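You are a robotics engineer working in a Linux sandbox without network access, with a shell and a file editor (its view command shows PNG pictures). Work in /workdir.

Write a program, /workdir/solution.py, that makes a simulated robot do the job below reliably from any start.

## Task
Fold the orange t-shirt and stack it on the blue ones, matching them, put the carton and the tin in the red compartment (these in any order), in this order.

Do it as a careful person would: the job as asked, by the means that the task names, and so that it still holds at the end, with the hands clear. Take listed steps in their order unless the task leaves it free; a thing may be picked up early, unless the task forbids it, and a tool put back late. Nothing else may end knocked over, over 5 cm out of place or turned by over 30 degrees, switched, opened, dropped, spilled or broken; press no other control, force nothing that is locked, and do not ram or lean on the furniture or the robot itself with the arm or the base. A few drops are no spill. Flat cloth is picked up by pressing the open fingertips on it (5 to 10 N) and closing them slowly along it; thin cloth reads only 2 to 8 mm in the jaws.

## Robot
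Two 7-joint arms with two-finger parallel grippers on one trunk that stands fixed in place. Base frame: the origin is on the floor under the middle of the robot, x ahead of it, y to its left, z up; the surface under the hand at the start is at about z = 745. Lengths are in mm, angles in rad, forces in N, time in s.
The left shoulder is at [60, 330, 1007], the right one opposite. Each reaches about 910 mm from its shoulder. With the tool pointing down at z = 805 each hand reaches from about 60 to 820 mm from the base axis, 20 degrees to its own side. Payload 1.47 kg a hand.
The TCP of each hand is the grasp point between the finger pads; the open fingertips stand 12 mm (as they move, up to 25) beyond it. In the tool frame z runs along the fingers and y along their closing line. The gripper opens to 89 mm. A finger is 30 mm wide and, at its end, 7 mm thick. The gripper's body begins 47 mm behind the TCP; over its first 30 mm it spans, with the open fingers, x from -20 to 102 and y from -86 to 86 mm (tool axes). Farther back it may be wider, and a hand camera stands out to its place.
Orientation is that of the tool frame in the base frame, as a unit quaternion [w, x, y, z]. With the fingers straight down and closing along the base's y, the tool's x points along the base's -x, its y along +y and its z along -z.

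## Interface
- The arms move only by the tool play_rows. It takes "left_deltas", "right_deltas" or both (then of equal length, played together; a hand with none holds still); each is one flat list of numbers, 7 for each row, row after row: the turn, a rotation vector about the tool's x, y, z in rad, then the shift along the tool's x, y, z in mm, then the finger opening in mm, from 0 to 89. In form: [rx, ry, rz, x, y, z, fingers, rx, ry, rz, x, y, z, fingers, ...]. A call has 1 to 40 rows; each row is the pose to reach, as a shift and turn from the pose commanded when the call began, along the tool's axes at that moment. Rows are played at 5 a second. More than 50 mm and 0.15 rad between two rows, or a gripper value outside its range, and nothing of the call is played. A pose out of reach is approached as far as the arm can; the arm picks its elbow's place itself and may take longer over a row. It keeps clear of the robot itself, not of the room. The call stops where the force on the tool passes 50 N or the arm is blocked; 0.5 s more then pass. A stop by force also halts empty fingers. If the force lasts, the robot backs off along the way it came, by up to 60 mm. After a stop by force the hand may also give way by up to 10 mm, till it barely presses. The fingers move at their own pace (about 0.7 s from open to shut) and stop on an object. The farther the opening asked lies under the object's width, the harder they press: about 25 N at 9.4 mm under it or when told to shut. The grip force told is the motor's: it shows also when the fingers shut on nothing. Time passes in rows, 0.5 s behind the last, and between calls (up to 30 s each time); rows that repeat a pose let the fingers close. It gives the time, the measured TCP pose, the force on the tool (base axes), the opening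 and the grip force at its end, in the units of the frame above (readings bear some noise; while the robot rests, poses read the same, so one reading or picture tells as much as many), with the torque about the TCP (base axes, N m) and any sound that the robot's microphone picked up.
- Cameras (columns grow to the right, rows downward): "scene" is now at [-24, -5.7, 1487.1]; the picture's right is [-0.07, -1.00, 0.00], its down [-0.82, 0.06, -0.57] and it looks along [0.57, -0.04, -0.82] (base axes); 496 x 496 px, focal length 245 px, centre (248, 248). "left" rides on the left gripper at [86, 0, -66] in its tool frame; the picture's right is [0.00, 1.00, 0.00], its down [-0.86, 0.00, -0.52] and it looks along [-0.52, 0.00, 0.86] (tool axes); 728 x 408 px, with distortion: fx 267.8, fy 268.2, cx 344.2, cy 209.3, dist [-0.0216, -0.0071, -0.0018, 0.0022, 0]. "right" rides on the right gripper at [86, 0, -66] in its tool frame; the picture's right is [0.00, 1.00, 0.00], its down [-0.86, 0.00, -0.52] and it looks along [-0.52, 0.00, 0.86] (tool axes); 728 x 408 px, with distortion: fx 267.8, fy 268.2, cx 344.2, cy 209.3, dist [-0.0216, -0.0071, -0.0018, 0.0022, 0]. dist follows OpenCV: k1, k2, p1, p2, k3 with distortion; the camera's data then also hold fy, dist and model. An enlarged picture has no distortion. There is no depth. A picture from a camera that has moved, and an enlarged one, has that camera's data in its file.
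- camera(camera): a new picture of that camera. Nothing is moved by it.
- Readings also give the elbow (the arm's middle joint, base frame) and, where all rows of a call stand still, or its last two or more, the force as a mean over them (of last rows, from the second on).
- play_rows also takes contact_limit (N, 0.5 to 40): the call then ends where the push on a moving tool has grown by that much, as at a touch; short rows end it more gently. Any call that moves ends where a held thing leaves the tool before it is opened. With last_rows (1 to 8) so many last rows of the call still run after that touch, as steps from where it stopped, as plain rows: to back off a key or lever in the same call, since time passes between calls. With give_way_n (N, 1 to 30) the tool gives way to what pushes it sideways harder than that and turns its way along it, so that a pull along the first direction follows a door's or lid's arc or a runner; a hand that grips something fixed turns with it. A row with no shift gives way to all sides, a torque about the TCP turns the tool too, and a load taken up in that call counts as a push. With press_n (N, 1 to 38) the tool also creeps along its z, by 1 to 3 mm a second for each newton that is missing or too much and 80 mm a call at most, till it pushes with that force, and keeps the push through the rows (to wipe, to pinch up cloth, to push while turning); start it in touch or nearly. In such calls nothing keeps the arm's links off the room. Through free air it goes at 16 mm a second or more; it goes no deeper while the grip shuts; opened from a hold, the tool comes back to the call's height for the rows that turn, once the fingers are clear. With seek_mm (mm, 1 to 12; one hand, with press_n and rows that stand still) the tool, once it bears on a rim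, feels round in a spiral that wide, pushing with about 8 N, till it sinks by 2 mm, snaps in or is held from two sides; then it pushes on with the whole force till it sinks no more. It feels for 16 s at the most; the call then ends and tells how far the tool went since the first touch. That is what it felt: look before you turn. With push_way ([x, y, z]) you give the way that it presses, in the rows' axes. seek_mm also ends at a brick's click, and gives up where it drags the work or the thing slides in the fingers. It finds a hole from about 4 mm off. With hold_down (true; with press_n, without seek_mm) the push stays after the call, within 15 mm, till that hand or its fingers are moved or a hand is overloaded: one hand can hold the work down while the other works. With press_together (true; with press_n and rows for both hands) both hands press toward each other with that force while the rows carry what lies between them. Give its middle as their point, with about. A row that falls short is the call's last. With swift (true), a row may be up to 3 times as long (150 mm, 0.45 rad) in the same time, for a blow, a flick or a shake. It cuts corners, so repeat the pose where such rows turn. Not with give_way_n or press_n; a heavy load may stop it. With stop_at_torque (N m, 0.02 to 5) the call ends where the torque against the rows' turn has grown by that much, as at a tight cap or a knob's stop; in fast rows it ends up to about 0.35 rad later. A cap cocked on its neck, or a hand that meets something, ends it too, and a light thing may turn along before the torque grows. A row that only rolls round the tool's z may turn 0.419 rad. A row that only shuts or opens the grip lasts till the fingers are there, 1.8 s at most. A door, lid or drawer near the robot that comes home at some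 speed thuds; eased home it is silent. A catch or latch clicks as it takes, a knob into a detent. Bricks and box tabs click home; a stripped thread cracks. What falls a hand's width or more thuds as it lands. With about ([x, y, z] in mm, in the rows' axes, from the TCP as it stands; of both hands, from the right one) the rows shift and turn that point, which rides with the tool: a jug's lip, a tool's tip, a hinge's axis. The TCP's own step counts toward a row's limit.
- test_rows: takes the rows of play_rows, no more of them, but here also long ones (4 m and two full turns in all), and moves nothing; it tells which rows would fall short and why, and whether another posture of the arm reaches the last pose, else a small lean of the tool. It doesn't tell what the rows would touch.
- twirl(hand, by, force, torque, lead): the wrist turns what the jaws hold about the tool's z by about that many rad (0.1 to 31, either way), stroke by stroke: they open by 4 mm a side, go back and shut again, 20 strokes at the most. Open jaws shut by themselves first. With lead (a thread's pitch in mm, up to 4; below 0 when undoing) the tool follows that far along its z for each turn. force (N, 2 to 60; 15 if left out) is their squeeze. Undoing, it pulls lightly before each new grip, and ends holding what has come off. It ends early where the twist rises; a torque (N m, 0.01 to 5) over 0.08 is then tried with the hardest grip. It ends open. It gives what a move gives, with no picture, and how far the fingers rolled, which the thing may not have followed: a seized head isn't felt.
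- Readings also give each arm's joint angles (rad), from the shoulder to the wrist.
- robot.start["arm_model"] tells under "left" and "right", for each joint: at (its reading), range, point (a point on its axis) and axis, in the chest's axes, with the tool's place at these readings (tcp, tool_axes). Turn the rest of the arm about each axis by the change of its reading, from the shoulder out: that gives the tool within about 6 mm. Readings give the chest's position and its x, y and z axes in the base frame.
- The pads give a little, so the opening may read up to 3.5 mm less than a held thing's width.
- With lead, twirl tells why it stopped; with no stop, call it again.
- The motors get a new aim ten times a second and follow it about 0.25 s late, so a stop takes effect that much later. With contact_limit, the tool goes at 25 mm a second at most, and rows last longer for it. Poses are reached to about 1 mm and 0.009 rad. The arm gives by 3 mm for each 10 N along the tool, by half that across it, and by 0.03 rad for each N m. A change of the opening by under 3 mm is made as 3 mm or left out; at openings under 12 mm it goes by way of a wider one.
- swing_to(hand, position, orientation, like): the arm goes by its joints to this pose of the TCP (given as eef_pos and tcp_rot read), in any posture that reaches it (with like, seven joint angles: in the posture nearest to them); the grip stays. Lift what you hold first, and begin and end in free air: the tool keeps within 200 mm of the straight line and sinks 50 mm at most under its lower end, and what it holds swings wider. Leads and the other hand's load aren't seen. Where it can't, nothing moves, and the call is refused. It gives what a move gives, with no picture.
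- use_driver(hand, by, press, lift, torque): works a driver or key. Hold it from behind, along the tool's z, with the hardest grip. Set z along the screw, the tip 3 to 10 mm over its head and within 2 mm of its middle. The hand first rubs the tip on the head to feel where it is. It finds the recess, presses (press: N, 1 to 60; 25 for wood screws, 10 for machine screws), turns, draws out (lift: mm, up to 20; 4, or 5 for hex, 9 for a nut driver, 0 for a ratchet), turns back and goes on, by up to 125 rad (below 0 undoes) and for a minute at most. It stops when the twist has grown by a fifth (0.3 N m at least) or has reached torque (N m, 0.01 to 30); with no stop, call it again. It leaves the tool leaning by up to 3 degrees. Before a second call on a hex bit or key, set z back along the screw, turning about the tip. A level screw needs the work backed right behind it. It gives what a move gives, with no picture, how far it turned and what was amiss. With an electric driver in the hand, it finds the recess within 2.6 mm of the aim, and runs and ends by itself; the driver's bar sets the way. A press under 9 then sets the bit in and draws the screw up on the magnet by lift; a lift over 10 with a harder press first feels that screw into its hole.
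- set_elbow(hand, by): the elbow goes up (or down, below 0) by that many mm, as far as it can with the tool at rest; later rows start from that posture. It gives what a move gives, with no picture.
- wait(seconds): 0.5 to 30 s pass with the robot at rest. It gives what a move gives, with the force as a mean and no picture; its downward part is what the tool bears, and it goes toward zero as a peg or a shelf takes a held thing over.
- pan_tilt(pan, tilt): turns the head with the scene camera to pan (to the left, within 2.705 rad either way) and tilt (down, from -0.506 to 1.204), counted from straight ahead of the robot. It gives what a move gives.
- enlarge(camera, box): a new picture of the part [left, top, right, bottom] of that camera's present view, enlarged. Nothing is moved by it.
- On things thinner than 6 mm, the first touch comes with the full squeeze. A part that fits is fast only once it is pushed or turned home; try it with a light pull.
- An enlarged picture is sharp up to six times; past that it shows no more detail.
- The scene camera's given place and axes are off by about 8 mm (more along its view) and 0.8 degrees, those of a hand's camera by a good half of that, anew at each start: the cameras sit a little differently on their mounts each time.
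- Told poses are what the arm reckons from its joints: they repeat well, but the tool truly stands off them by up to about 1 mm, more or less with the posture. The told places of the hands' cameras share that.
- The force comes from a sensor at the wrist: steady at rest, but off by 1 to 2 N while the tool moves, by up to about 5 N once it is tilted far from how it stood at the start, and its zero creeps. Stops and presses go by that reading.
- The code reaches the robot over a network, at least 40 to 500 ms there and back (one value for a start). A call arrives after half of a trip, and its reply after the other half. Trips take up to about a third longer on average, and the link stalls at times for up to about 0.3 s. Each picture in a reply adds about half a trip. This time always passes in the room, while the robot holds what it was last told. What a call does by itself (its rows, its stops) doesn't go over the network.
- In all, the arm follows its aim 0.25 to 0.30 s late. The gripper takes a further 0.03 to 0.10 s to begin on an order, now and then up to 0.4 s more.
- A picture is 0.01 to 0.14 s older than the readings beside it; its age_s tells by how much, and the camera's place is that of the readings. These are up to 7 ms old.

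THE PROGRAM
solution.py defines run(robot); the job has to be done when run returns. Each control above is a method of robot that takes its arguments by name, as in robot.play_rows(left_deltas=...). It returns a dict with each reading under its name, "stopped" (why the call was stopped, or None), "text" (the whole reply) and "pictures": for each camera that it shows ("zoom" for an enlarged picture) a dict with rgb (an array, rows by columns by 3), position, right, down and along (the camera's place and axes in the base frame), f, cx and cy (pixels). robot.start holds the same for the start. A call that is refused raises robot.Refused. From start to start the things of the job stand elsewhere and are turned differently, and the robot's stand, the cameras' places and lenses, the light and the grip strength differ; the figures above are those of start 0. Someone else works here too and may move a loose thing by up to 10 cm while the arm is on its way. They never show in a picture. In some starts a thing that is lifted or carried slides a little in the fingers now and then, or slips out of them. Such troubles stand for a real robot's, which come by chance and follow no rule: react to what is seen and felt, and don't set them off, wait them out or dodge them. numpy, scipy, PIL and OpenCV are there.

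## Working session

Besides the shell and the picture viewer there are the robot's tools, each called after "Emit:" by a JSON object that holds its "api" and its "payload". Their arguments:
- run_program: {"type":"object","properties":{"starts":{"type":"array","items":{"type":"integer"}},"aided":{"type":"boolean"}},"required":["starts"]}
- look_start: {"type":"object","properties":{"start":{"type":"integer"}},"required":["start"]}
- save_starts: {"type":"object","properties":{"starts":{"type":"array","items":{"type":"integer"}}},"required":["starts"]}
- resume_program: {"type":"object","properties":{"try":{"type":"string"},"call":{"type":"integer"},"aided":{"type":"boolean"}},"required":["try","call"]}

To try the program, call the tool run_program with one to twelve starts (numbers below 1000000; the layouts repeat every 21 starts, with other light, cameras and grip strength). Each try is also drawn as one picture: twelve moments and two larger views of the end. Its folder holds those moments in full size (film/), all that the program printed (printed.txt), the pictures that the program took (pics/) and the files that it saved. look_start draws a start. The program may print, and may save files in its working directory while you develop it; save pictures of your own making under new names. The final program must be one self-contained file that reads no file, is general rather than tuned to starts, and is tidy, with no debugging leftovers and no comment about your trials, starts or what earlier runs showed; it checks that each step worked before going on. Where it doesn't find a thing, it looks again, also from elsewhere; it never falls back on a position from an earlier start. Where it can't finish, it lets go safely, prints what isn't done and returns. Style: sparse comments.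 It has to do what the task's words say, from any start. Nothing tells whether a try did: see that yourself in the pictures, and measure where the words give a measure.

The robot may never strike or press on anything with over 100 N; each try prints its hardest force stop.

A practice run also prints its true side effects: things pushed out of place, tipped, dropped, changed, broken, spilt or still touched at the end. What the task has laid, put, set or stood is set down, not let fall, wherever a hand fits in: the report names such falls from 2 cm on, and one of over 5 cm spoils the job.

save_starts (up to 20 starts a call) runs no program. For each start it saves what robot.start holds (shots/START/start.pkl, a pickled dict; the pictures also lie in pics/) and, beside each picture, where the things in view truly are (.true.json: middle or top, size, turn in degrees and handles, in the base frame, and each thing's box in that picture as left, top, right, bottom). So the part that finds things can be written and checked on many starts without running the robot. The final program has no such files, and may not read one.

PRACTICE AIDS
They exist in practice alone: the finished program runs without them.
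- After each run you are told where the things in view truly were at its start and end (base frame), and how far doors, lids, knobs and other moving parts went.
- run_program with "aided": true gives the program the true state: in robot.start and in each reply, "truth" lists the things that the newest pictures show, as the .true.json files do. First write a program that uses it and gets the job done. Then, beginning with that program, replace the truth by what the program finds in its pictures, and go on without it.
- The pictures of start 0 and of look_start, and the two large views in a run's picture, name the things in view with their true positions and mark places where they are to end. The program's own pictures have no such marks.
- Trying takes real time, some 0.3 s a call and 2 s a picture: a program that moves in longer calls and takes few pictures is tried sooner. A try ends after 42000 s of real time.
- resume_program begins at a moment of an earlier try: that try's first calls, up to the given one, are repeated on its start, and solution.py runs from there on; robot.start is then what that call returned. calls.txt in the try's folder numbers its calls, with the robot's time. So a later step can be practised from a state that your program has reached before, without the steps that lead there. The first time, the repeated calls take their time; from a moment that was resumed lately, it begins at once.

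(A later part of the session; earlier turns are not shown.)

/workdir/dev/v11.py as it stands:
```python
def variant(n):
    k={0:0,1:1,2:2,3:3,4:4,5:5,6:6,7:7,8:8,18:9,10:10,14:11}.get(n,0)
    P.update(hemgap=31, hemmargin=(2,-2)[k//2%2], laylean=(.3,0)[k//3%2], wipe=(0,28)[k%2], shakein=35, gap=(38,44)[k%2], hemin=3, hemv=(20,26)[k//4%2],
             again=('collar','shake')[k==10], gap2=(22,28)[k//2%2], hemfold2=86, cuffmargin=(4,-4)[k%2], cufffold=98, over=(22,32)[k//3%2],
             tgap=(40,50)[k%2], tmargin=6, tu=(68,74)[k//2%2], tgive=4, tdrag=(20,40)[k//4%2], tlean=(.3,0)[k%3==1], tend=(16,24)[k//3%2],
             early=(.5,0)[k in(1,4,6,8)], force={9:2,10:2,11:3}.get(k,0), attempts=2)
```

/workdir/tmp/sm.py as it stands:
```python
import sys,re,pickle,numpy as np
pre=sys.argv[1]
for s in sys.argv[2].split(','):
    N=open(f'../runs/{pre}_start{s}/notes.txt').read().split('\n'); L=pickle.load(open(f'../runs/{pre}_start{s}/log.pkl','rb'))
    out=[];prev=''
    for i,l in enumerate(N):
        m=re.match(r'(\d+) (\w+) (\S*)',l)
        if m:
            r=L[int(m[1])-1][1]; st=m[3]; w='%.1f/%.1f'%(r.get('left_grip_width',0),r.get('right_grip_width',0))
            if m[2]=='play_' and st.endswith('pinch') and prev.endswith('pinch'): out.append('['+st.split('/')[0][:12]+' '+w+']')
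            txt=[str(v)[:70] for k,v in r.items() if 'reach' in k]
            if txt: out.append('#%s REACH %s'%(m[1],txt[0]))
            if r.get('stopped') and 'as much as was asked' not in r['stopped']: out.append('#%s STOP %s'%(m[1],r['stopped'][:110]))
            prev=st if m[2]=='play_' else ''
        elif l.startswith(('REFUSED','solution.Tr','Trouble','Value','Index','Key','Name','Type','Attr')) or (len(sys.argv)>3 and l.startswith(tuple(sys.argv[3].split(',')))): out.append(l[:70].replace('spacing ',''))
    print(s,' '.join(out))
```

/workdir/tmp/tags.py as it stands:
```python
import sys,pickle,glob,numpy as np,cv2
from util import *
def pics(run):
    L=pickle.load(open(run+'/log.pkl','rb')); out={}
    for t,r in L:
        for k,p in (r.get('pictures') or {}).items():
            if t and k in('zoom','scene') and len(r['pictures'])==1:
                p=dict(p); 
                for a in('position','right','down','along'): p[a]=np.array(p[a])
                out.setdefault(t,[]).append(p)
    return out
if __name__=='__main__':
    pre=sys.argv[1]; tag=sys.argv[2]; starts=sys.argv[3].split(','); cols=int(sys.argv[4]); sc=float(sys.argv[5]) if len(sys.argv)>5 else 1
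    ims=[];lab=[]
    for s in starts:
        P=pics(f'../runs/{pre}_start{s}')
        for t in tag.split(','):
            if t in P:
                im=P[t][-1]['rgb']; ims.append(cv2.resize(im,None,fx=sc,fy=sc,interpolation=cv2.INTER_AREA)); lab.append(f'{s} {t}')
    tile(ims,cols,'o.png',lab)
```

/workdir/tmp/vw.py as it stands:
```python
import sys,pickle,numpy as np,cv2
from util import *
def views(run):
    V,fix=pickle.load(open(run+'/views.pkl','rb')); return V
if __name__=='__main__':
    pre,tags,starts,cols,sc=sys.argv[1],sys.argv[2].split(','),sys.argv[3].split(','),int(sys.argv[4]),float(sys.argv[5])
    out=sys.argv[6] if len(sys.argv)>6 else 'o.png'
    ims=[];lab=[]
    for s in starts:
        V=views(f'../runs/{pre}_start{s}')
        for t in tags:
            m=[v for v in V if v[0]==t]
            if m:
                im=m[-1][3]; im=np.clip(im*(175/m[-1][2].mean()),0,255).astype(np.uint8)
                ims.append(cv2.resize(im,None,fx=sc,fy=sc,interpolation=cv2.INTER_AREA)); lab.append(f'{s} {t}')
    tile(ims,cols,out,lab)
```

```bash
cd /workdir/tmp; python sm.py 011 0,1,2,3,4,5,6,7,8,18,10,14 flat,side,bundle,stacked,slid,TROUBLE,in\  | sed 's/REACH[^#[]*/REACH /g; s/STOP \(.\{50\}\)[^#[]*/STOP \1 /g; s/  */ /g; s/\. / /g; s/\.\]/]/g' | cut -c1-1100; python vw.py 011 half,top 0,3,4,6,7 10 0.48 o1.png;  python tags.py 011 hang4,top 0,3,4,6,7 5 0.7
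```

```text
0 [fold_and_sta 5.2/0.0] [fold_and_sta 3.6/6.0] [fold_and_sta 8.4/4.0] flat True 2.2 [ 160 -160] [383 408] 155 162 0.018 flat True 5.8 [ 158 -158] [392 336] 123 232 0.034 [fold_and_sta 3.6/4.0] flat False 5.8 [ 167 -167] [368 396] 136 221 0.049 flat False 5.1 [ 152 -152] [406 390] 151 162 0.023 [fold_and_sta 5.2/7.6] flat True 4.1 [ 142 -142] [426 438] 152 160 0.018 [fold_and_sta 4.0/3.6] side False 2.1 [4 1] 93 96 149 153 [437 439 440] [158 212 239 [fold_and_sta 2.4/1.6] side False 1.8 [2 2] 92 95 94 107 [438 438 437] [108 110 108 1 [fold_and_sta 1.2/2.8] [fold_and_sta 30.4/2.8] [fold_and_sta 38.4/2.8] [fold_and_sta 3.2/2.8] bundle True 221 221 0.89 slid [-2 -2] 0.006 bundle True 221 221 0.89 [fold_and_sta 7.6/7.6] stacked [-116 -104] [119 125] bundle True 237 219 0.89 slid [-3 3] 0.009 REFUSED swing_to it found no way there; nothing moved #163 REACH [-64 -1] in carton [48 -5]
1 [fold_and_sta 3.2/0.0] [fold_and_sta 3.9/4.8] [fold_and_sta 3.7/3.9] flat True 3.0 [ 155 -155] [408 411] 152 162 0.019 [fold_and_sta 7.1/3.9] side False 1.6 [3 1] 92 95 145 150 [425 426 429] [165 213 242 [fold_and_sta 2.3/2.1] side False 1.2 [1 1] 92 95 97 115 [426 426 426] [105 105 106 1 [fold_and_sta 2.1/2.3] bundle True 223 216 0.88 TROUBLE the half is not folded neatly [fold_and_sta 46.0/1.6] [fold_and_sta 2.3/2.3] [fold_and_sta 30.4/31.3] [fold_and_sta 38.4/39.1] [fold_and_sta 3.2/2.8] flat False 6.5 [ 71 -71] [359 311] -33 155 0.092 flat False 5.6 [ 93 -93] [377 306] -29 137 0.059 [fold_and_sta 1.6/2.3] [fold_and_sta 30.8/2.3] [fold_and_sta 38.9/2.3] [fold_and_sta 2.8/2.3] flat False 6.2 [ 120 -120] [371 299] -82 222 0.097 flat False 5.7 [ 60 -60] [382 397] 67 136 0.038 [fold_and_sta 3.2/0.0] [fold_and_sta 3.2/30.8] [fold_and_sta 3.2/38.9] [fold_and_sta 3.2/2.8] flat True 3.7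 [ 82 -82] [412 396] 91 135 0.077 flat True 5.7 [ 88 -88] [357 329] -60 141 0.065 TROUBLE the t-shirt does not lie flat
2 [fold_and_sta 2.9/0.0] [fold_and_sta 3.5/7.5] [fold_and_sta 6.4/2.9] flat True 2.4 [ 154 -154] [427 432] 159 161 0.016 [fold_and_sta 3.5/4.3] side False 2.1 [5 3] 92 95 153 158 [442 444 447] [156 210 239 [fold_and_sta 3.2/2.9] side False 1.6 [6 3] 92 96 91 100 [443 443 444] [102 101 103 1 [fold_and_sta 2.3/3.5] bundle True 225 207 0.91 TROUBLE the half is not folded neatly [fold_and_sta 46.1/2.3] [fold_and_sta 2.0/6.4] [fold_and_sta 30.7/6.4] [fold_and_sta 38.9/6.4] [fold_and_sta 1.7/6.4] [fold_and_sta 38.9/6.4] [fold_and_sta 46.7/6.4] [fold_and_sta 1.7/6.4] TROUBLE the cloth could not be pinched up
3 [fold_and_sta 2.4/0.0] [fold_and_sta 3.6/4.1] [fold_and_sta 3.1/2.9] flat True 3.8 [ 149 -149] [431 432] 153 160 0.015 [fold_and_sta 3.6/4.1] side False 2.0 [1 2] 90 96 157 161 [438 441 446] [165 213 242 [fold_and_sta 3.1/2.9] side False 1.8 [2 2] 92 95 89 103 [443 443 443] [104 106 105 1 [fold_and_sta 0.0/4.1] [fold_and_sta 30.0/4.1] [fold_and_sta 37.9/4.1] [fold_and_sta 1.9/3.6] bundle True 219 226 0.88 slid [-5 -4] 0.004 bundle True 220 225 0.88 [fold_and_sta 7.9/7.9] stacked [-113 -114] [112 123] bundle True 223 237 0.86 slid [-5 4] 0.002 in tin [-66 -0] in carton [45 -8]
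4 [fold_and_sta 3.2/0.0] [fold_and_sta 3.6/4.8] [fold_and_sta 3.6/5.2] flat True 3.1 [ 160 -160] [385 396] 155 165 0.019 [fold_and_sta 3.6/4.0] side False 2.0 [0 0] 91 95 122 149 [393 400 411] [153 202 240 TROUBLE the first side is not folded neatly TROUBLE the hands would meet in tin [-46 3] in carton [82 2]
5 [fold_and_sta 3.2/0.0] [fold_and_sta 3.6/8.0] [fold_and_sta 4.8/6.4] flat True 3.7 [ 158 -158] [413 416] 155 161 0.024 [fold_and_sta 6.8/4.4] side False 1.8 [0 0] 92 94 138 152 [420 422 426] [162 213 239 [fold_and_sta 0.4/2.4] [fold_and_sta 22.4/2.4] [fold_and_sta 30.4/2.4] [fold_and_sta 2.4/2.4] side False 2.0 [-1 0] 92 95 95 110 [425 427 424] [101 103 103 [fold_and_sta 0.0/2.8] [fold_and_sta 30.0/2.8] [fold_and_sta 38.0/2.4] [fold_and_sta 0.0/2.4] [fold_and_sta 38.0/2.4] [fold_and_sta 46.0/2.4] [fold_and_sta 1.6/2.4] TROUBLE the cloth could not be pinched up [fold_and_sta 6.4/2.0] flat False 5.3 [ 79 -79] [433 419] 89 225 0.077 flat False 3.3 [ 115 -115] [407 431] 111 126 0.045 [fold_and_sta 3.2/3.6] flat True 6.1 [ 119 -119] [386 433] 98 175 0.041 flat True 5.9 [ 102 -102] [373 264] -25 210 0.056 [fold_and_sta 2.4/3.6] flat False 5.2 [ 129 -129] [427 308] 42 191 0.077 flat False 4.8 [ 132 -132] [443 352] 86 204 0.051 [fold_and_sta 6.0/2.4] [fold_and_sta 6.0/31.2] [fold_and_sta 6.0/39.2] [fold_and_sta 6.0/4.0] flat True 6.9 [ 138 -138] [420 342] 75 187 0.054 flat True 6.0 [ 150 -
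6 [fold_and_sta 3.6/0.0] [fold_and_sta 3.6/8.0] [fold_and_sta 3.2/8.4] flat True 2.7 [ 152 -152] [430 430] 156 160 0.028 [fold_and_sta 3.2/4.0] side False 1.8 [-0 1] 92 96 156 157 [440 441 441] [164 210 243 [fold_and_sta 3.6/4.0] side False 1.8 [0 1] 91 95 93 101 [444 443 442] [ 98 102 101 1 [fold_and_sta 0.0/3.2] [fold_and_sta 30.0/3.2] [fold_and_sta 38.0/3.2] [fold_and_sta 2.0/3.2] bundle True 219 222 0.88 slid [-1 -3] 0.003 bundle True 219 223 0.88 [fold_and_sta 7.2/8.0] stacked [-111 -105] [112 122] bundle True 222 227 0.91 slid [-0 5] -0.003 in tin [-62 -4] in carton [49 -9]
7 [fold_and_sta 2.7/0.0] [fold_and_sta 3.7/5.4] [fold_and_sta 3.7/8.2] flat True 2.8 [ 156 -156] [431 427] 155 163 0.015 [fold_and_sta 4.4/4.4] side False 2.5 [2 2] 93 95 157 162 [437 441 449] [173 216 231 [fold_and_sta 4.1/4.8] side False 2.1 [1 1] 93 96 83 98 [440 441 446] [96 98 99 98 9 [fold_and_sta 1.4/4.1] [fold_and_sta 29.9/4.1] [fold_and_sta 38.1/4.1] [fold_and_sta 3.1/4.1] bundle True 209 216 0.87 slid [ 5 -0] 0.003 bundle True 210 217 0.87 [fold_and_sta 8.5/8.5] stacked [-105 -98] [111 124] bundle True 215 220 0.89 REFUSED swing_to it found no way there; nothing moved #115 REACH #116 REACH #117 REACH 
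8 [fold_and_sta 3.2/0.0] [fold_and_sta 3.6/6.1] [fold_and_sta 8.0/3.6] flat True 3.6 [ 150 -150] [427 429] 155 163 0.01 [fold_and_sta 3.6/4.4] side False 1.9 [3 3] 91 96 155 160 [440 443 446] [162 209 237 [fold_and_sta 2.9/2.5] side False 2.0 [6 3] 92 96 88 95 [441 443 443] [94 95 96 95 9 [fold_and_sta 0.8/3.6] [fold_and_sta 30.0/3.6] [fold_and_sta 38.0/3.6] [fold_and_sta 0.0/3.6] [fold_and_sta 38.0/3.6] [fold_and_sta 46.0/3.6] [fold_and_sta 0.0/3.6] TROUBLE the cloth could not be pinched up [fold_and_sta 2.1/7.6] #97 REACH [ 79 -79] [411 431] 83 173 0.067 flat False 4.2 [ 104 -104] [440 416] 108 132 0.034 [fold_and_sta 2.9/4.0] flat True 4.8 [ 115 -115] [404 430] 89 141 0.031 flat True 5.3 [ 126 -126] [358 432] 92 150 0.043 [fold_and_sta 3.2/8.7] flat False 5.0 [ 143 -143] [404 361] 103 227 0.042 flat False 5.6 [ 94 -94] [410 282] 3 215 0.019 [fold_and_sta 3.2/3.6] flat True 6.1 [ 116 -116] [389 336] 19 178 0.095 flat True 5.7 [ 134 -134] [340 267] 28 186 0.055 TROUBLE the t-shirt does not lie flat
18 [fold_and_sta 3.6/0.0] [fold_and_sta 3.6/8.7] [fold_and_sta 8.1/7.5] flat True 3.5 [ 150 -150] [426 430] 154 160 0.013 [fold_and_sta 3.9/4.8] side False 2.9 [-2 3] 93 95 150 152 [438 438 440] [166 216 242 [fold_and_sta 3.6/1.5] side False 3.2 [-2 3] 93 96 96 106 [441 440 439] [106 107 108 TROUBLE forced [fold_and_sta 2.7/3.3] flat False 5.5 [ 91 -91] [418 421] 99 166 0.091 flat False 3.1 [ 88 -88] [421 439] 93 123 0.049 [fold_and_sta 3.9/2.7] flat True 5.7 [ 111 -111] [350 433] 61 183 0.054 flat True 6.4 [ 125 -125] [360 227] -98 187 0.039 [fold_and_sta 2.4/3.6] flat False 5.3 [ 150 -150] [410 396] 102 227 0.032 flat False 5.3 [ 133 -133] [397 421] 138 154 0.029 [fold_and_sta 2.4/6.9] [fold_and_sta 30.3/6.9] [fold_and_sta 38.4/6.9] [fold_and_sta 3.3/6.9] flat True 7.0 [ 127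 -127] [443 310] 40 282 0.085 flat True 5.8 [ 138 -138] [380 217] -102 293 0.037 TROUBLE the t-shirt does not lie flat
10 [fold_and_sta 6.1/0.0] [fold_and_sta 3.8/8.0] [fold_and_sta 5.8/8.0] flat False 5.8 [ 20 -20] [447 445] 28 86 0.065 flat False 5.7 [ 79 -79] [371 312] -6 108 0.047 [fold_and_sta 1.6/7.0] [fold_and_sta 30.4/7.0] [fold_and_sta 38.7/7.0] [fold_and_sta 0.0/7.0] [fold_and_sta 38.7/7.0] [fold_and_sta 46.7/7.0] [fold_and_sta 1.6/7.0] TROUBLE the cloth could not be pinched up [fold_and_sta 8.0/8.0] [fold_and_sta 7.7/5.8] flat True 6.0 [ 166 -166] [360 425] 151 243 0.056 flat True 5.1 [ 145 -145] [436 292] 124 292 0.038 [fold_and_sta 3.2/1.9] flat False 8.3 [ 149 -149] [313 434] -20 234 0.061 flat False 4.1 [ 137 -137] [407 279] -81 279 0.024 [fold_and_sta 3.2/7.7] flat True 6.2 [ 161 -161] [330 391] -79 223 0.071 flat True 5.1 [ 124 -124] [416 146] -82 305 0.037 TROUBLE the t-shirt does not lie flat
14 [fold_and_sta 3.1/0.0] [fold_and_sta 3.8/3.5] [fold_and_sta 7.7/4.5] flat True 4.0 [ 147 -147] [416 434] 153 159 0.017 [fold_and_sta 3.8/3.8] side False 3.4 [0 5] 92 95 151 157 [438 439 443] [165 216 240 [fold_and_sta 2.8/2.4] side False 3.0 [-3 2] 93 95 93 105 [438 439 439] [105 105 107 [fold_and_sta 3.8/2.4] bundle True 222 219 0.89 TROUBLE forced [fold_and_sta 45.5/0.0] [fold_and_sta 45.5/24.1] [fold_and_sta 45.5/31.8] [fold_and_sta 45.5/2.8] [fold_and_sta 0.0/2.4] [fold_and_sta 30.8/30.4] [fold_and_sta 38.8/38.5] [fold_and_sta 2.1/2.8] [fold_and_sta 38.8/2.8] [fold_and_sta 46.9/2.8] [fold_and_sta 0.0/2.8] TROUBLE the cloth could not be pinched up
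```

View /workdir/tmp/o.png

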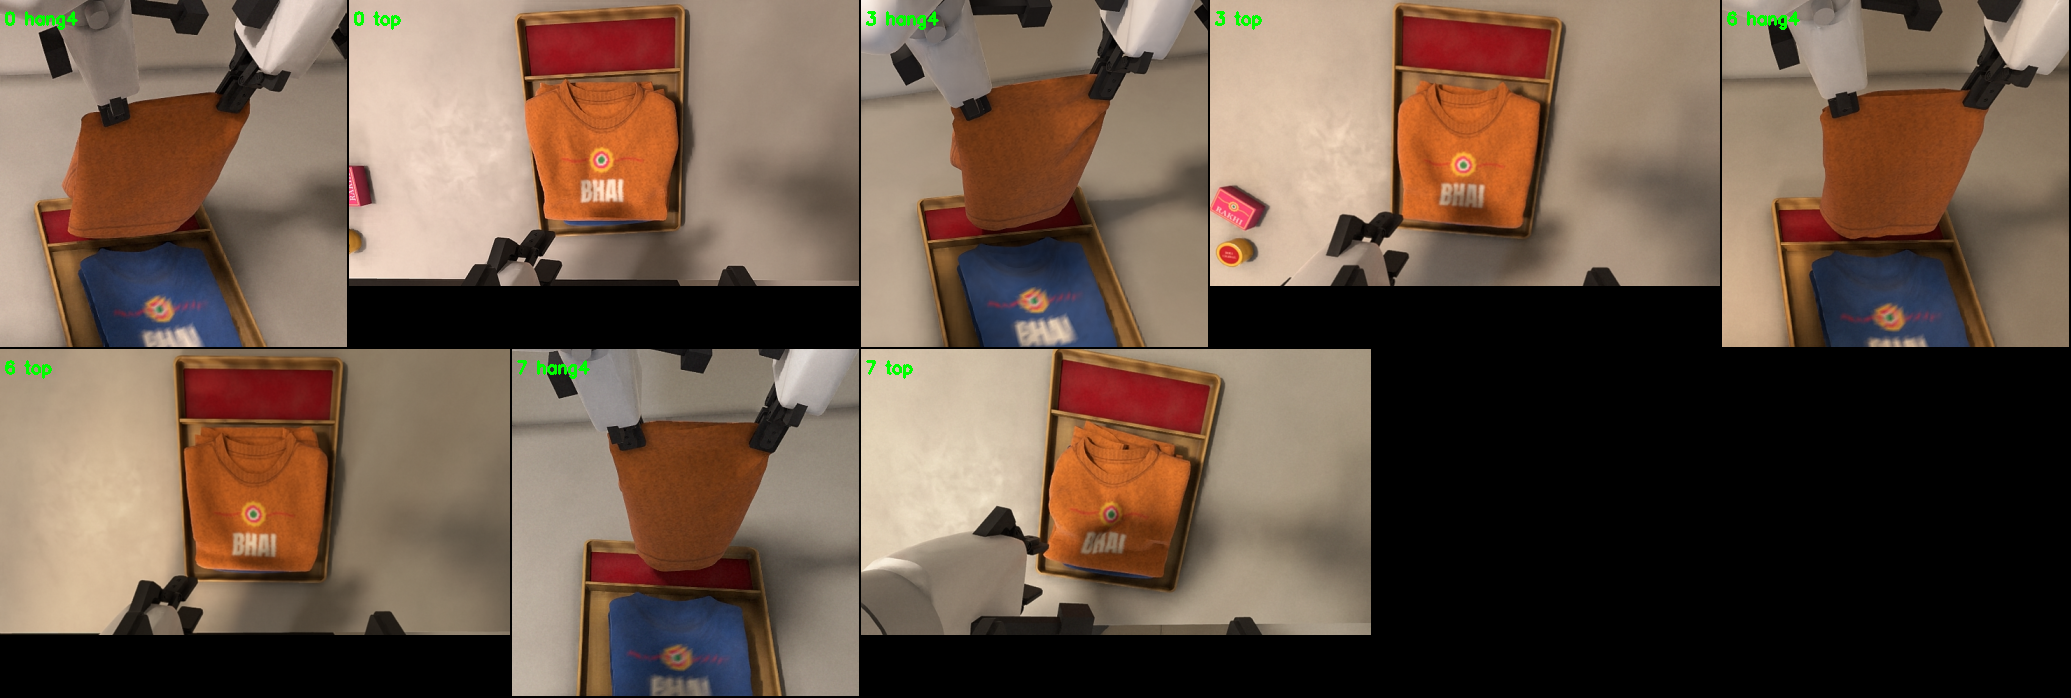

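```bash
cd /workdir/runs; tail -22 011_start7/notes.txt | cut -c1-330; grep -n "TROUBLE" 011_start4/notes.txt; python - <<'E'
import cv2
for s in (7,4):
    im=cv2.imread(f'011_start{s}/film.png'); print(im.shape)
E
```

```text
    ~~~~~~~~~~~~~~~^^^^^^^^^^^
  File "solution.py", line 912, in slide_tray
    if not arms.go({"right": q}, step=8, contact_limit=5):
           ~~~~~~~^^^^^^^^^^^^^^^^^^^^^^^^^^^^^^^^^^^^^^^
  File "solution.py", line 472, in go
    return self.play({h: r + r[-1:] * hold for h, r in rows.items()}, **options)
           ~~~~~~~~~^^^^^^^^^^^^^^^^^^^^^^^^^^^^^^^^^^^^^^^^^^^^^^^^^^^^^^^^^^^^
  File "solution.py", line 451, in play
    reply = self.call("play_rows", **args, **options)
  File "solution.py", line 1083, in call
    try: r=_call(s,name,**a)
           ~~~~~^^^^^^^^^^^^
  File "solution.py", line 435, in call
    reply = getattr(self.robot, name)(**args)
           ~~~~~~~~~~~~^^
Refused: row 1 steps farther than a row can; nothing moved

fix [-2.0445e+01  7.0200e+00  6.9380e+00  8.0000e-03  3.0000e-03  1.1000e-02] tray (array([ 520.39849885, -233.21853918]), array([ 0.98795148, -0.15476396])) pile (array([ 475.47860718, -226.65153503]), array([ 0.9896926, -0.1432081]))
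77:TROUBLE the first side is not folded neatly
87:TROUBLE the hands would meet
(1000, 1280, 3)
(1000, 1280, 3)
```

View /workdir/runs/011_start7/film.png

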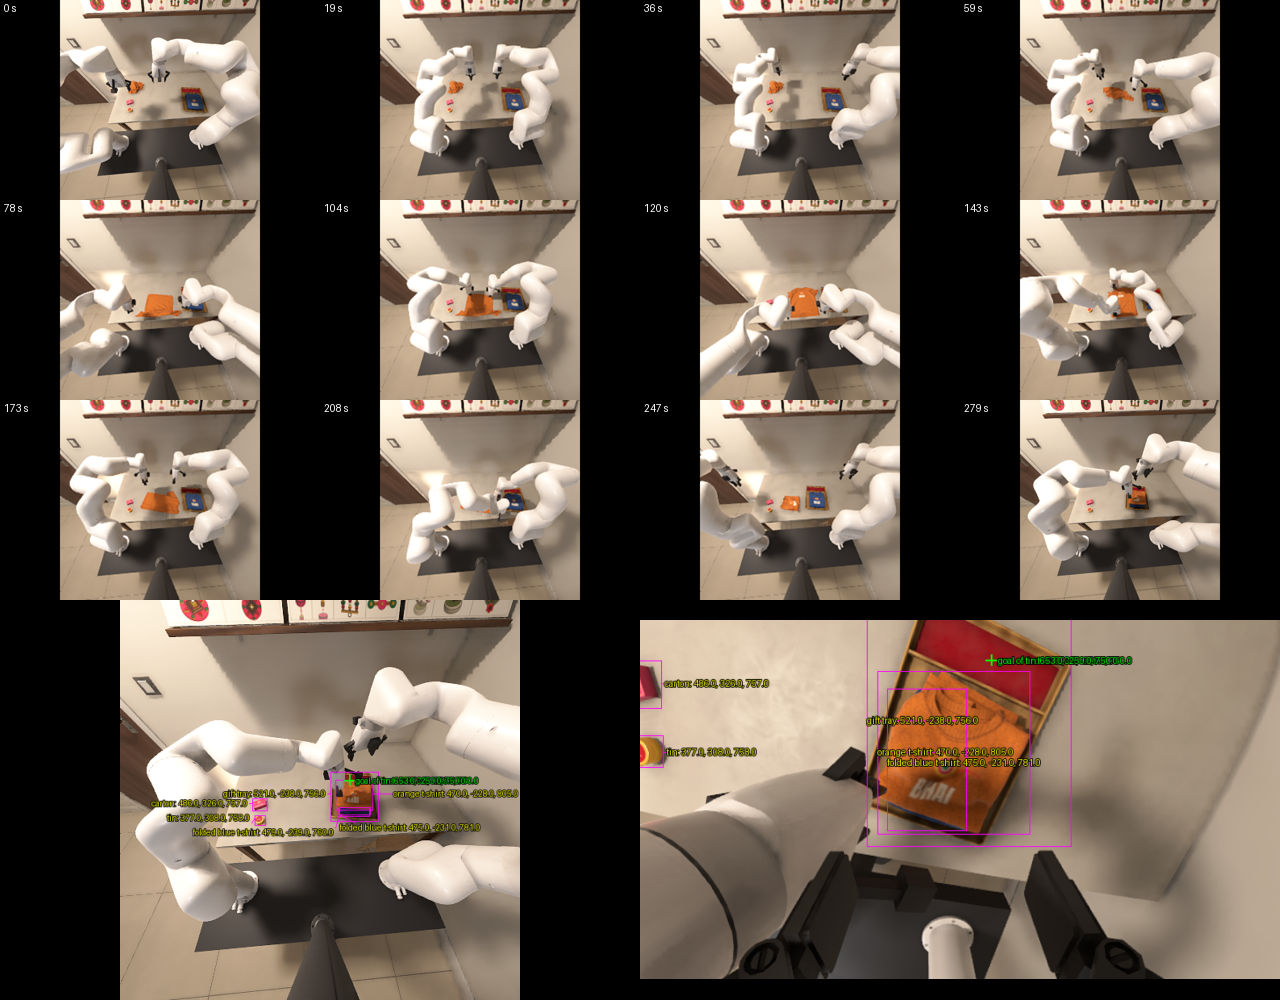

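View /workdir/runs/011_start4/film.png

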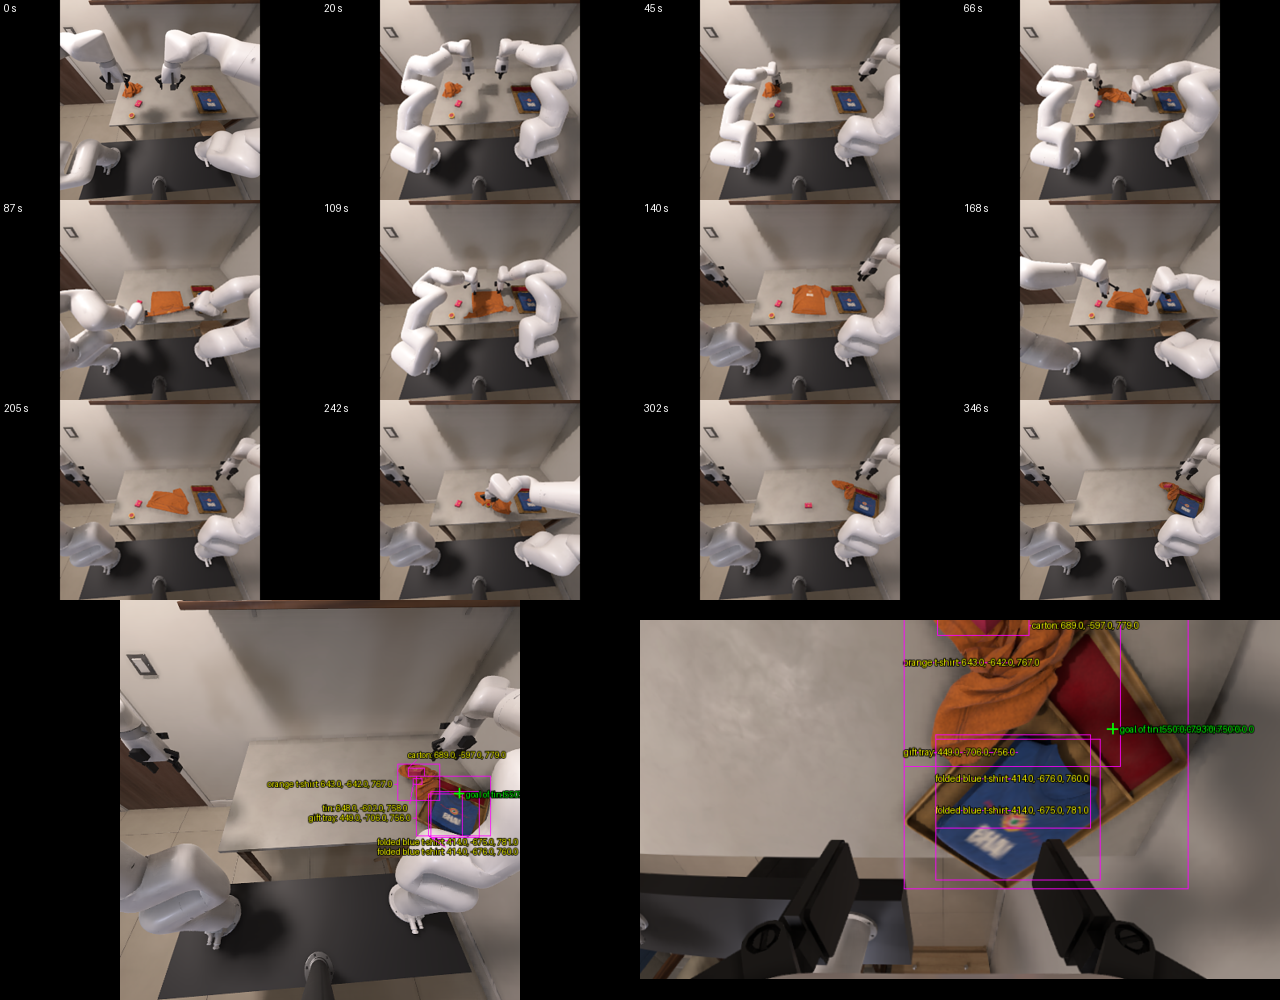

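```bash
cd /workdir && wc -l src/*.py dev/hooks.py dev/v11.py && cat src/a_geom.py src/b_vision.py
```

```text
   74 src/a_geom.py
   82 src/b_vision.py
  161 src/c_shapes.py
  234 src/d_arms.py
  119 src/e_job.py
  295 src/f_fold.py
   74 src/g_things.py
   33 src/h_run.py
   49 dev/hooks.py
    6 dev/v11.py
 1127 total
"""Fold the orange t-shirt, stack it on the blue pile, then put the carton and the tin in the red compartment."""
from itertools import combinations

import cv2
import numpy as np
from scipy.ndimage import gaussian_filter1d
from scipy.optimize import least_squares
from scipy.spatial.transform import Rotation
from scipy.stats import theilslopes

PI = np.pi
HANDS = ("left", "right")
SIDE = {"left": 1, "right": -1}
SHOULDER = {h: np.array([60.0, 330.0 * SIDE[h], 1007.0]) for h in HANDS}
DOWN = np.diag([-1.0, 1.0, -1.0])
TABLE = 745.0
TIP = 25.0


class Trouble(Exception):
    pass


def norm(v):
    return np.linalg.norm(v, axis=-1)


def unit(v):
    return np.asarray(v, float) / max(norm(v), 1e-9)


def heading(a):
    return np.array([np.cos(a), np.sin(a)])


def angle(v):
    return np.arctan2(v[1], v[0])


def left_of(v):
    return np.array([-v[1], v[0]])


def wrap(a, period=2 * PI):
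    return (a + period / 2) % period - period / 2


def between(values, least, most):
    return least <= np.min(values) and np.max(values) <= most


def rectangle(half_u, half_v):
    return np.array([(1, 1), (-1, 1), (-1, -1), (1, -1)]) * (half_u, half_v)


class Axes:
    """A frame on the table: v runs along `way`, u to the left of it."""

    def __init__(self, origin, way):
        self.origin, self.v = np.asarray(origin, float), unit(way)
        self.u = left_of(self.v)

    def local(self, points):
        return (np.asarray(points) - self.origin) @ np.array([self.u, self.v]).T

    def world(self, points):
        return self.origin + np.asarray(points, float) @ np.array([self.u, self.v])

    def moved(self, u, v):
        return Axes(self.world((u, v)), self.v)

    def reversed(self, length=0):
        return Axes(self.world((0, length)), -self.v)


# ---------------------------------------------------------------- pictures

def project(cam, points):
    d = np.asarray(points, float) - cam["position"]
    depth = np.maximum(d @ cam["along"], 1.0)
    return np.stack([cam["cx"] + cam["f"] * (d @ cam["right"]) / depth,
                     cam["cy"] + cam["f"] * (d @ cam["down"]) / depth], -1)


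def corrected(cam, fix):
    turn = Rotation.from_rotvec(fix[3:]).as_matrix()
    axes = {k: turn @ cam[k] for k in ("right", "down", "along")}
    return dict(cam, position=cam["position"] + fix[:3], **axes)


def disc(size):
    return cv2.getStructuringElement(cv2.MORPH_ELLIPSE, (size, size))


class View:
    """A picture redrawn from above on a level plane, 1 mm a pixel."""

    def __init__(self, cam, centre, half, z, white=None):
        self.corner = np.asarray(centre, float) + half
        rows, cols = np.mgrid[:int(2 * half[0]), :int(2 * half[1])]
        plane = np.stack([self.corner[0] - rows, self.corner[1] - cols, np.full(rows.shape, z)], -1)
        uv = project(cam, plane).astype(np.float32)
        self.rgb = cv2.remap(cam["rgb"], uv[..., 0], uv[..., 1], cv2.INTER_LINEAR)
        soft = cv2.GaussianBlur(self.rgb.astype(np.float32), (0, 0), 1.0) + 2
        if white is None:
            pale = (soft.min(2) > 0.62 * soft.max(2)) & (soft.min(2) > 60) & (soft.max(2) < 245)
            white = np.median(soft[pale], 0) if pale.any() else np.ones(3)
        self.white, self.glare, self.lit = white, soft[..., 0] > 250, soft.max(2) > 22
        self.r, g, b = np.moveaxis(soft / white, 2, 0)
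        self.g, self.b = g / self.r, b / self.r

    def inside(self, line):
        mask = np.zeros(self.r.shape, np.uint8)
        return cv2.fillPoly(mask, [np.round((self.corner - line)[:, ::-1]).astype(np.int32)], 1) > 0

    def blank(self, line):
        self.lit = self.lit & ~self.inside(line)
        return self

    def colour(self, name):
        g, b = self.g, self.b
        hue = g - 0.42 - 0.58 * b
        return self.lit & {"orange": (b < 0.6) & (hue > -0.11) & ((hue < 0.045) | self.glare),
                           "red": (hue < -0.2) & (b < 0.22 + 0.6 * g),
                           "pink": (hue < -0.2) & (b >= 0.22 + 0.6 * g) & (b < 1.1),
                           "reddish": (hue < -0.09) & (b < 1.1),
                           "gold": (hue > -0.02) & (b < 0.85),
                           "blue": b > 1.9}[name]

    def blobs(self, mask, close=1, opening=5):
        """Outlines of the patches of a mask, largest first, anticlockwise, a point each mm."""
        mask = cv2.morphologyEx(mask.astype(np.uint8), cv2.MORPH_CLOSE, disc(close))
        mask = cv2.morphologyEx(mask, cv2.MORPH_OPEN, disc(opening))
        found = cv2.findContours(mask, cv2.RETR_EXTERNAL, cv2.CHAIN_APPROX_NONE)[0]
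        found = sorted((c for c in found if cv2.contourArea(c) > 150), key=cv2.contourArea, reverse=True)
        return [even(self.corner - c[:, 0, ::-1]) for c in found]


def even(line):
    line = gaussian_filter1d(line.astype(float), 1.5, axis=0, mode="wrap")
    if cv2.contourArea(line.astype(np.float32), True) < 0:
        line = line[::-1]
    line = np.vstack([line, line[:1]])
    along = np.r_[0, np.cumsum(norm(np.diff(line, axis=0)))]
    steps = np.arange(0, along[-1], 1.0)
    return np.stack([np.interp(steps, along, line[:, i]) for i in (0, 1)], -1)


def area(line):
    return cv2.contourArea(line.astype(np.float32))


def middle(line):
    m = cv2.moments(line.astype(np.float32))
    return np.array([m["m10"], m["m01"]]) / m["m00"]
```

```bash
cd /workdir && cat src/c_shapes.py
```

```text
def finger_offset(cam, tip, rot):
    """Where the shut fingertips show in a picture, against where they should; and how well they match."""
    def silhouette(margin, back):
        box = [tip + rot @ [i * (15 + margin), j * (6 + margin), z]
               for i in (-1, 1) for j in (-1, 1) for z in (-back, margin)]
        hull = cv2.convexHull(project(cam, box).astype(np.float32))
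        mask = np.zeros(cam["rgb"].shape[:2], np.uint8)
        return cv2.fillConvexPoly(mask, np.round(hull * 16).astype(np.int32), 255, cv2.LINE_AA, 4) / 255

    zone = silhouette(7, 17)
    inner = silhouette(0, 45) * zone
    if not inner.any():
        return np.zeros(2), 0
    kernel = ((zone - inner) / (zone - inner).sum() - inner / inner.sum()).astype(np.float32)
    x, y, w, h = cv2.boundingRect((zone > 0).astype(np.uint8))
    span = int(45 * cam["f"] / norm(tip - cam["position"]))
    grey = np.pad(np.clip(cam["rgb"].max(2), 45, 95).astype(np.float32) / 50, span, mode="edge")
    score = cv2.matchTemplate(grey[y:y + h + 2 * span, x:x + w + 2 * span], kernel[y:y + h, x:x + w], cv2.TM_CCORR)
    row, col = np.unravel_index(score.argmax(), score.shape)
    return np.array([col - span, row - span], float), score.max()


class Box:
    """The smallest rectangle round an outline, with v along its long sides."""

    def __init__(self, line):
        centre, (a, b), degrees = cv2.minAreaRect(line.astype(np.float32))
        self.centre, self.long, self.short = np.array(centre), max(a, b), min(a, b)
        self.yaw = wrap(np.radians(degrees) + (PI / 2 if b > a else 0), PI)
        self.fill = area(line) / max(a * b, 1)

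    def fits(self, long, short, slack):
        return abs(self.long - long) < slack and abs(self.short - short) < slack


def find_felt(view):
    """A thing that lies on the felt may cut it in two."""
    lines = view.blobs(view.colour("red"), 5, 11)[:4]
    for line in lines + [np.vstack(pair) for pair in combinations(lines, 2)]:
        box = Box(line)
        if 205 < box.long < 275 and 45 < box.short < 110:
            return box


def find_pile(view):
    for line in view.blobs(view.colour("blue"), 9):
        box = Box(line)
        if box.fits(230, 190, 40):
            return box


def find_carton(view):
    for line in view.blobs(view.colour("pink"), 11, 7):
        box = Box(line)
        if box.fits(74, 54, 19) and box.fill > 0.7:
            return box


def find_tin(view):
    """The lid is a red disc in a gold ring."""
    radius = norm(np.moveaxis(np.mgrid[-25:26, -25:26], 0, -1))

    def within(colour, inner, outer):
        zone = ((radius >= inner) & (radius < outer)).astype(np.float32)
        return cv2.filter2D(view.colour(colour).astype(np.float32), -1, zone / zone.sum())

    score = within("reddish", 0, 18) * within("gold", 19, 24) * (1 - within("reddish", 19, 24))
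    if score.max() > 0.45:
        centre = view.corner - np.unravel_index(score.argmax(), score.shape)
        return Box(centre + 25 * heading(np.linspace(0, 2 * PI, 24)).T)


FIND = {"tin": find_tin, "carton": find_carton}
COLLAR = np.array([(91, 24), (78, 16), (65, 8), (53, 0), (42, 7), (28, 11), (14, 14), (0, 14)], float)
COLLAR = np.vstack([COLLAR, COLLAR[-2::-1] * (-1, 1)])
LENGTH, HALF_BODY, FOLD = 430.0, 153.0, 94.0
SHAPE = np.array([(53, 0), (143, 43), (240, 130), (178, 205), (153, 205), (153, 430)], float)
SHAPE = np.vstack([SHAPE, SHAPE[::-1] * (-1, 1)])


def middle_near(line, point, radius):
    return line[norm(line - point) < radius].mean(0)


class Shirt:
    """The shirt's outline as it lies. Its own axes start at the collar and run to the hem."""

    def __init__(self, view, line):
        self.view, self.line, self.area, self.middle = view, line, area(line), middle(line)
        self.face_up = (view.inside(line) & ~view.colour("orange")).sum() > 1800

    def at(self, index):
        return self.line[np.asarray(index) % len(self.line)]

    def collar(self, axes):
        """The point midway between the collar's tips, and how badly the outline there matches a collar."""
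        model = COLLAR @ [-1, 1j]
        model = model - model.mean()
        local, best = axes.local(self.line), []
        starts = np.flatnonzero(local[:, 1] < local[:, 1].min() + 70)
        for span in range(100, 126, 3):
            steps = np.r_[-45, -30, -15, np.linspace(0, span, 9).round(), span + 15, span + 30, span + 45]
            seen = self.at(starts[:, None] + steps.astype(int)) @ [1, 1j]
            seen -= seen.mean(1, keepdims=True)
            error = (abs(seen) ** 2).sum(1) + (abs(model) ** 2).sum() - 2 * abs(seen @ model.conj())
            best.append((np.sqrt(error.min() / len(model)), starts[error.argmin()], span))
        misfit, first, span = min(best)
        return (self.at(first) + self.at(first + span)) / 2, misfit

    def corners(self, axes):
        """The left and the right corner of the end that v points to."""
        local = axes.local(self.line)
        return np.array([self.line[np.argmax(local @ (0.7 * s, 1))] for s in (1, -1)])

    def reach(self, axes, side, v):
        """How far the cloth extends to one side at a place along its length."""
        local = axes.local(self.line)
        off = abs(local[:, 1] - v)
        return (side * local[off < off.min() + 4, 0]).max()

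    def reaches(self, axes, side, first, last):
        return np.array([self.reach(axes, side, v) for v in range(first, last, 15)])

    def end(self, axes, way, u):
        local = axes.local(self.line)
        off = abs(local[:, 0] - u)
        return way * (way * local[off < off.min() + 6, 1]).max()

    def creases(self, outline):
        """How much the shading varies within an outline."""
        light = np.log(cv2.GaussianBlur(self.view.r, (0, 0), 2))
        inside = self.view.inside(outline)
        return (light - cv2.GaussianBlur(light, (0, 0), 8))[inside].std() if inside.any() else 1

    def flat_axes(self, guess):
        """The shirt's axes if it lies spread out, face up."""
        (collar, misfit), hem = self.collar(guess), self.corners(guess)
        axes = Axes(collar, hem.mean(0) - collar)
        u, v = axes.local(hem).T
        waist = np.r_[self.reaches(axes, 1, 240, 380), self.reaches(axes, -1, 240, 380)]
        creases = self.creases(axes.world([(-120, 240), (120, 240), (120, 370), (-120, 370)]))
        say("flat", self.face_up, round(misfit, 1), u.round(), v.round(), round(waist.min()), round(waist.max()), round(creases, 3))
        if (self.face_up and misfit < 5.5 and between(abs(u), 128, 170) and between(v, 385, 450) and np.ptp(v) < 24
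                and between(waist, 140, 172) and creases < 0.05):
            return axes

    def folded_axes(self, guess, least, most):
        """The shirt's axes if it lies face down, the u side folded in and the other within bounds."""
        top = guess.local(self.line)[:, 1].min()
        rows = top + np.arange(60, 390, 10)
        slope, u = theilslopes([self.reach(guess, 1, v) for v in rows], rows, method="joint")[:2]
        axes = Axes(guess.world((u - FOLD, 0)), guess.v + slope * guess.u)
        axes = Axes(axes.world((0, axes.local(self.line)[:, 1].min())), axes.v)
        collar, misfit = self.collar(axes)
        folded, other = self.reaches(axes, 1, 60, 390), self.reaches(axes, -1, 230, 400)
        hem = np.array([self.end(axes, 1, u) for u in (-60, 0, 60)])
        say("side", self.face_up, round(misfit, 1), axes.local(collar).round(), round(folded.min()), round(folded.max()), round(other.min()), round(other.max()), hem.round(), self.reaches(axes, -1, 50, 230).round()[::2])
        if (not self.face_up and misfit < 5.5 and abs(axes.local(collar)[0]) < 15 and between(folded, FOLD - 13, FOLD + 10)
                and between(other, least, most) and between(hem, 400, 462)):
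            return axes
```

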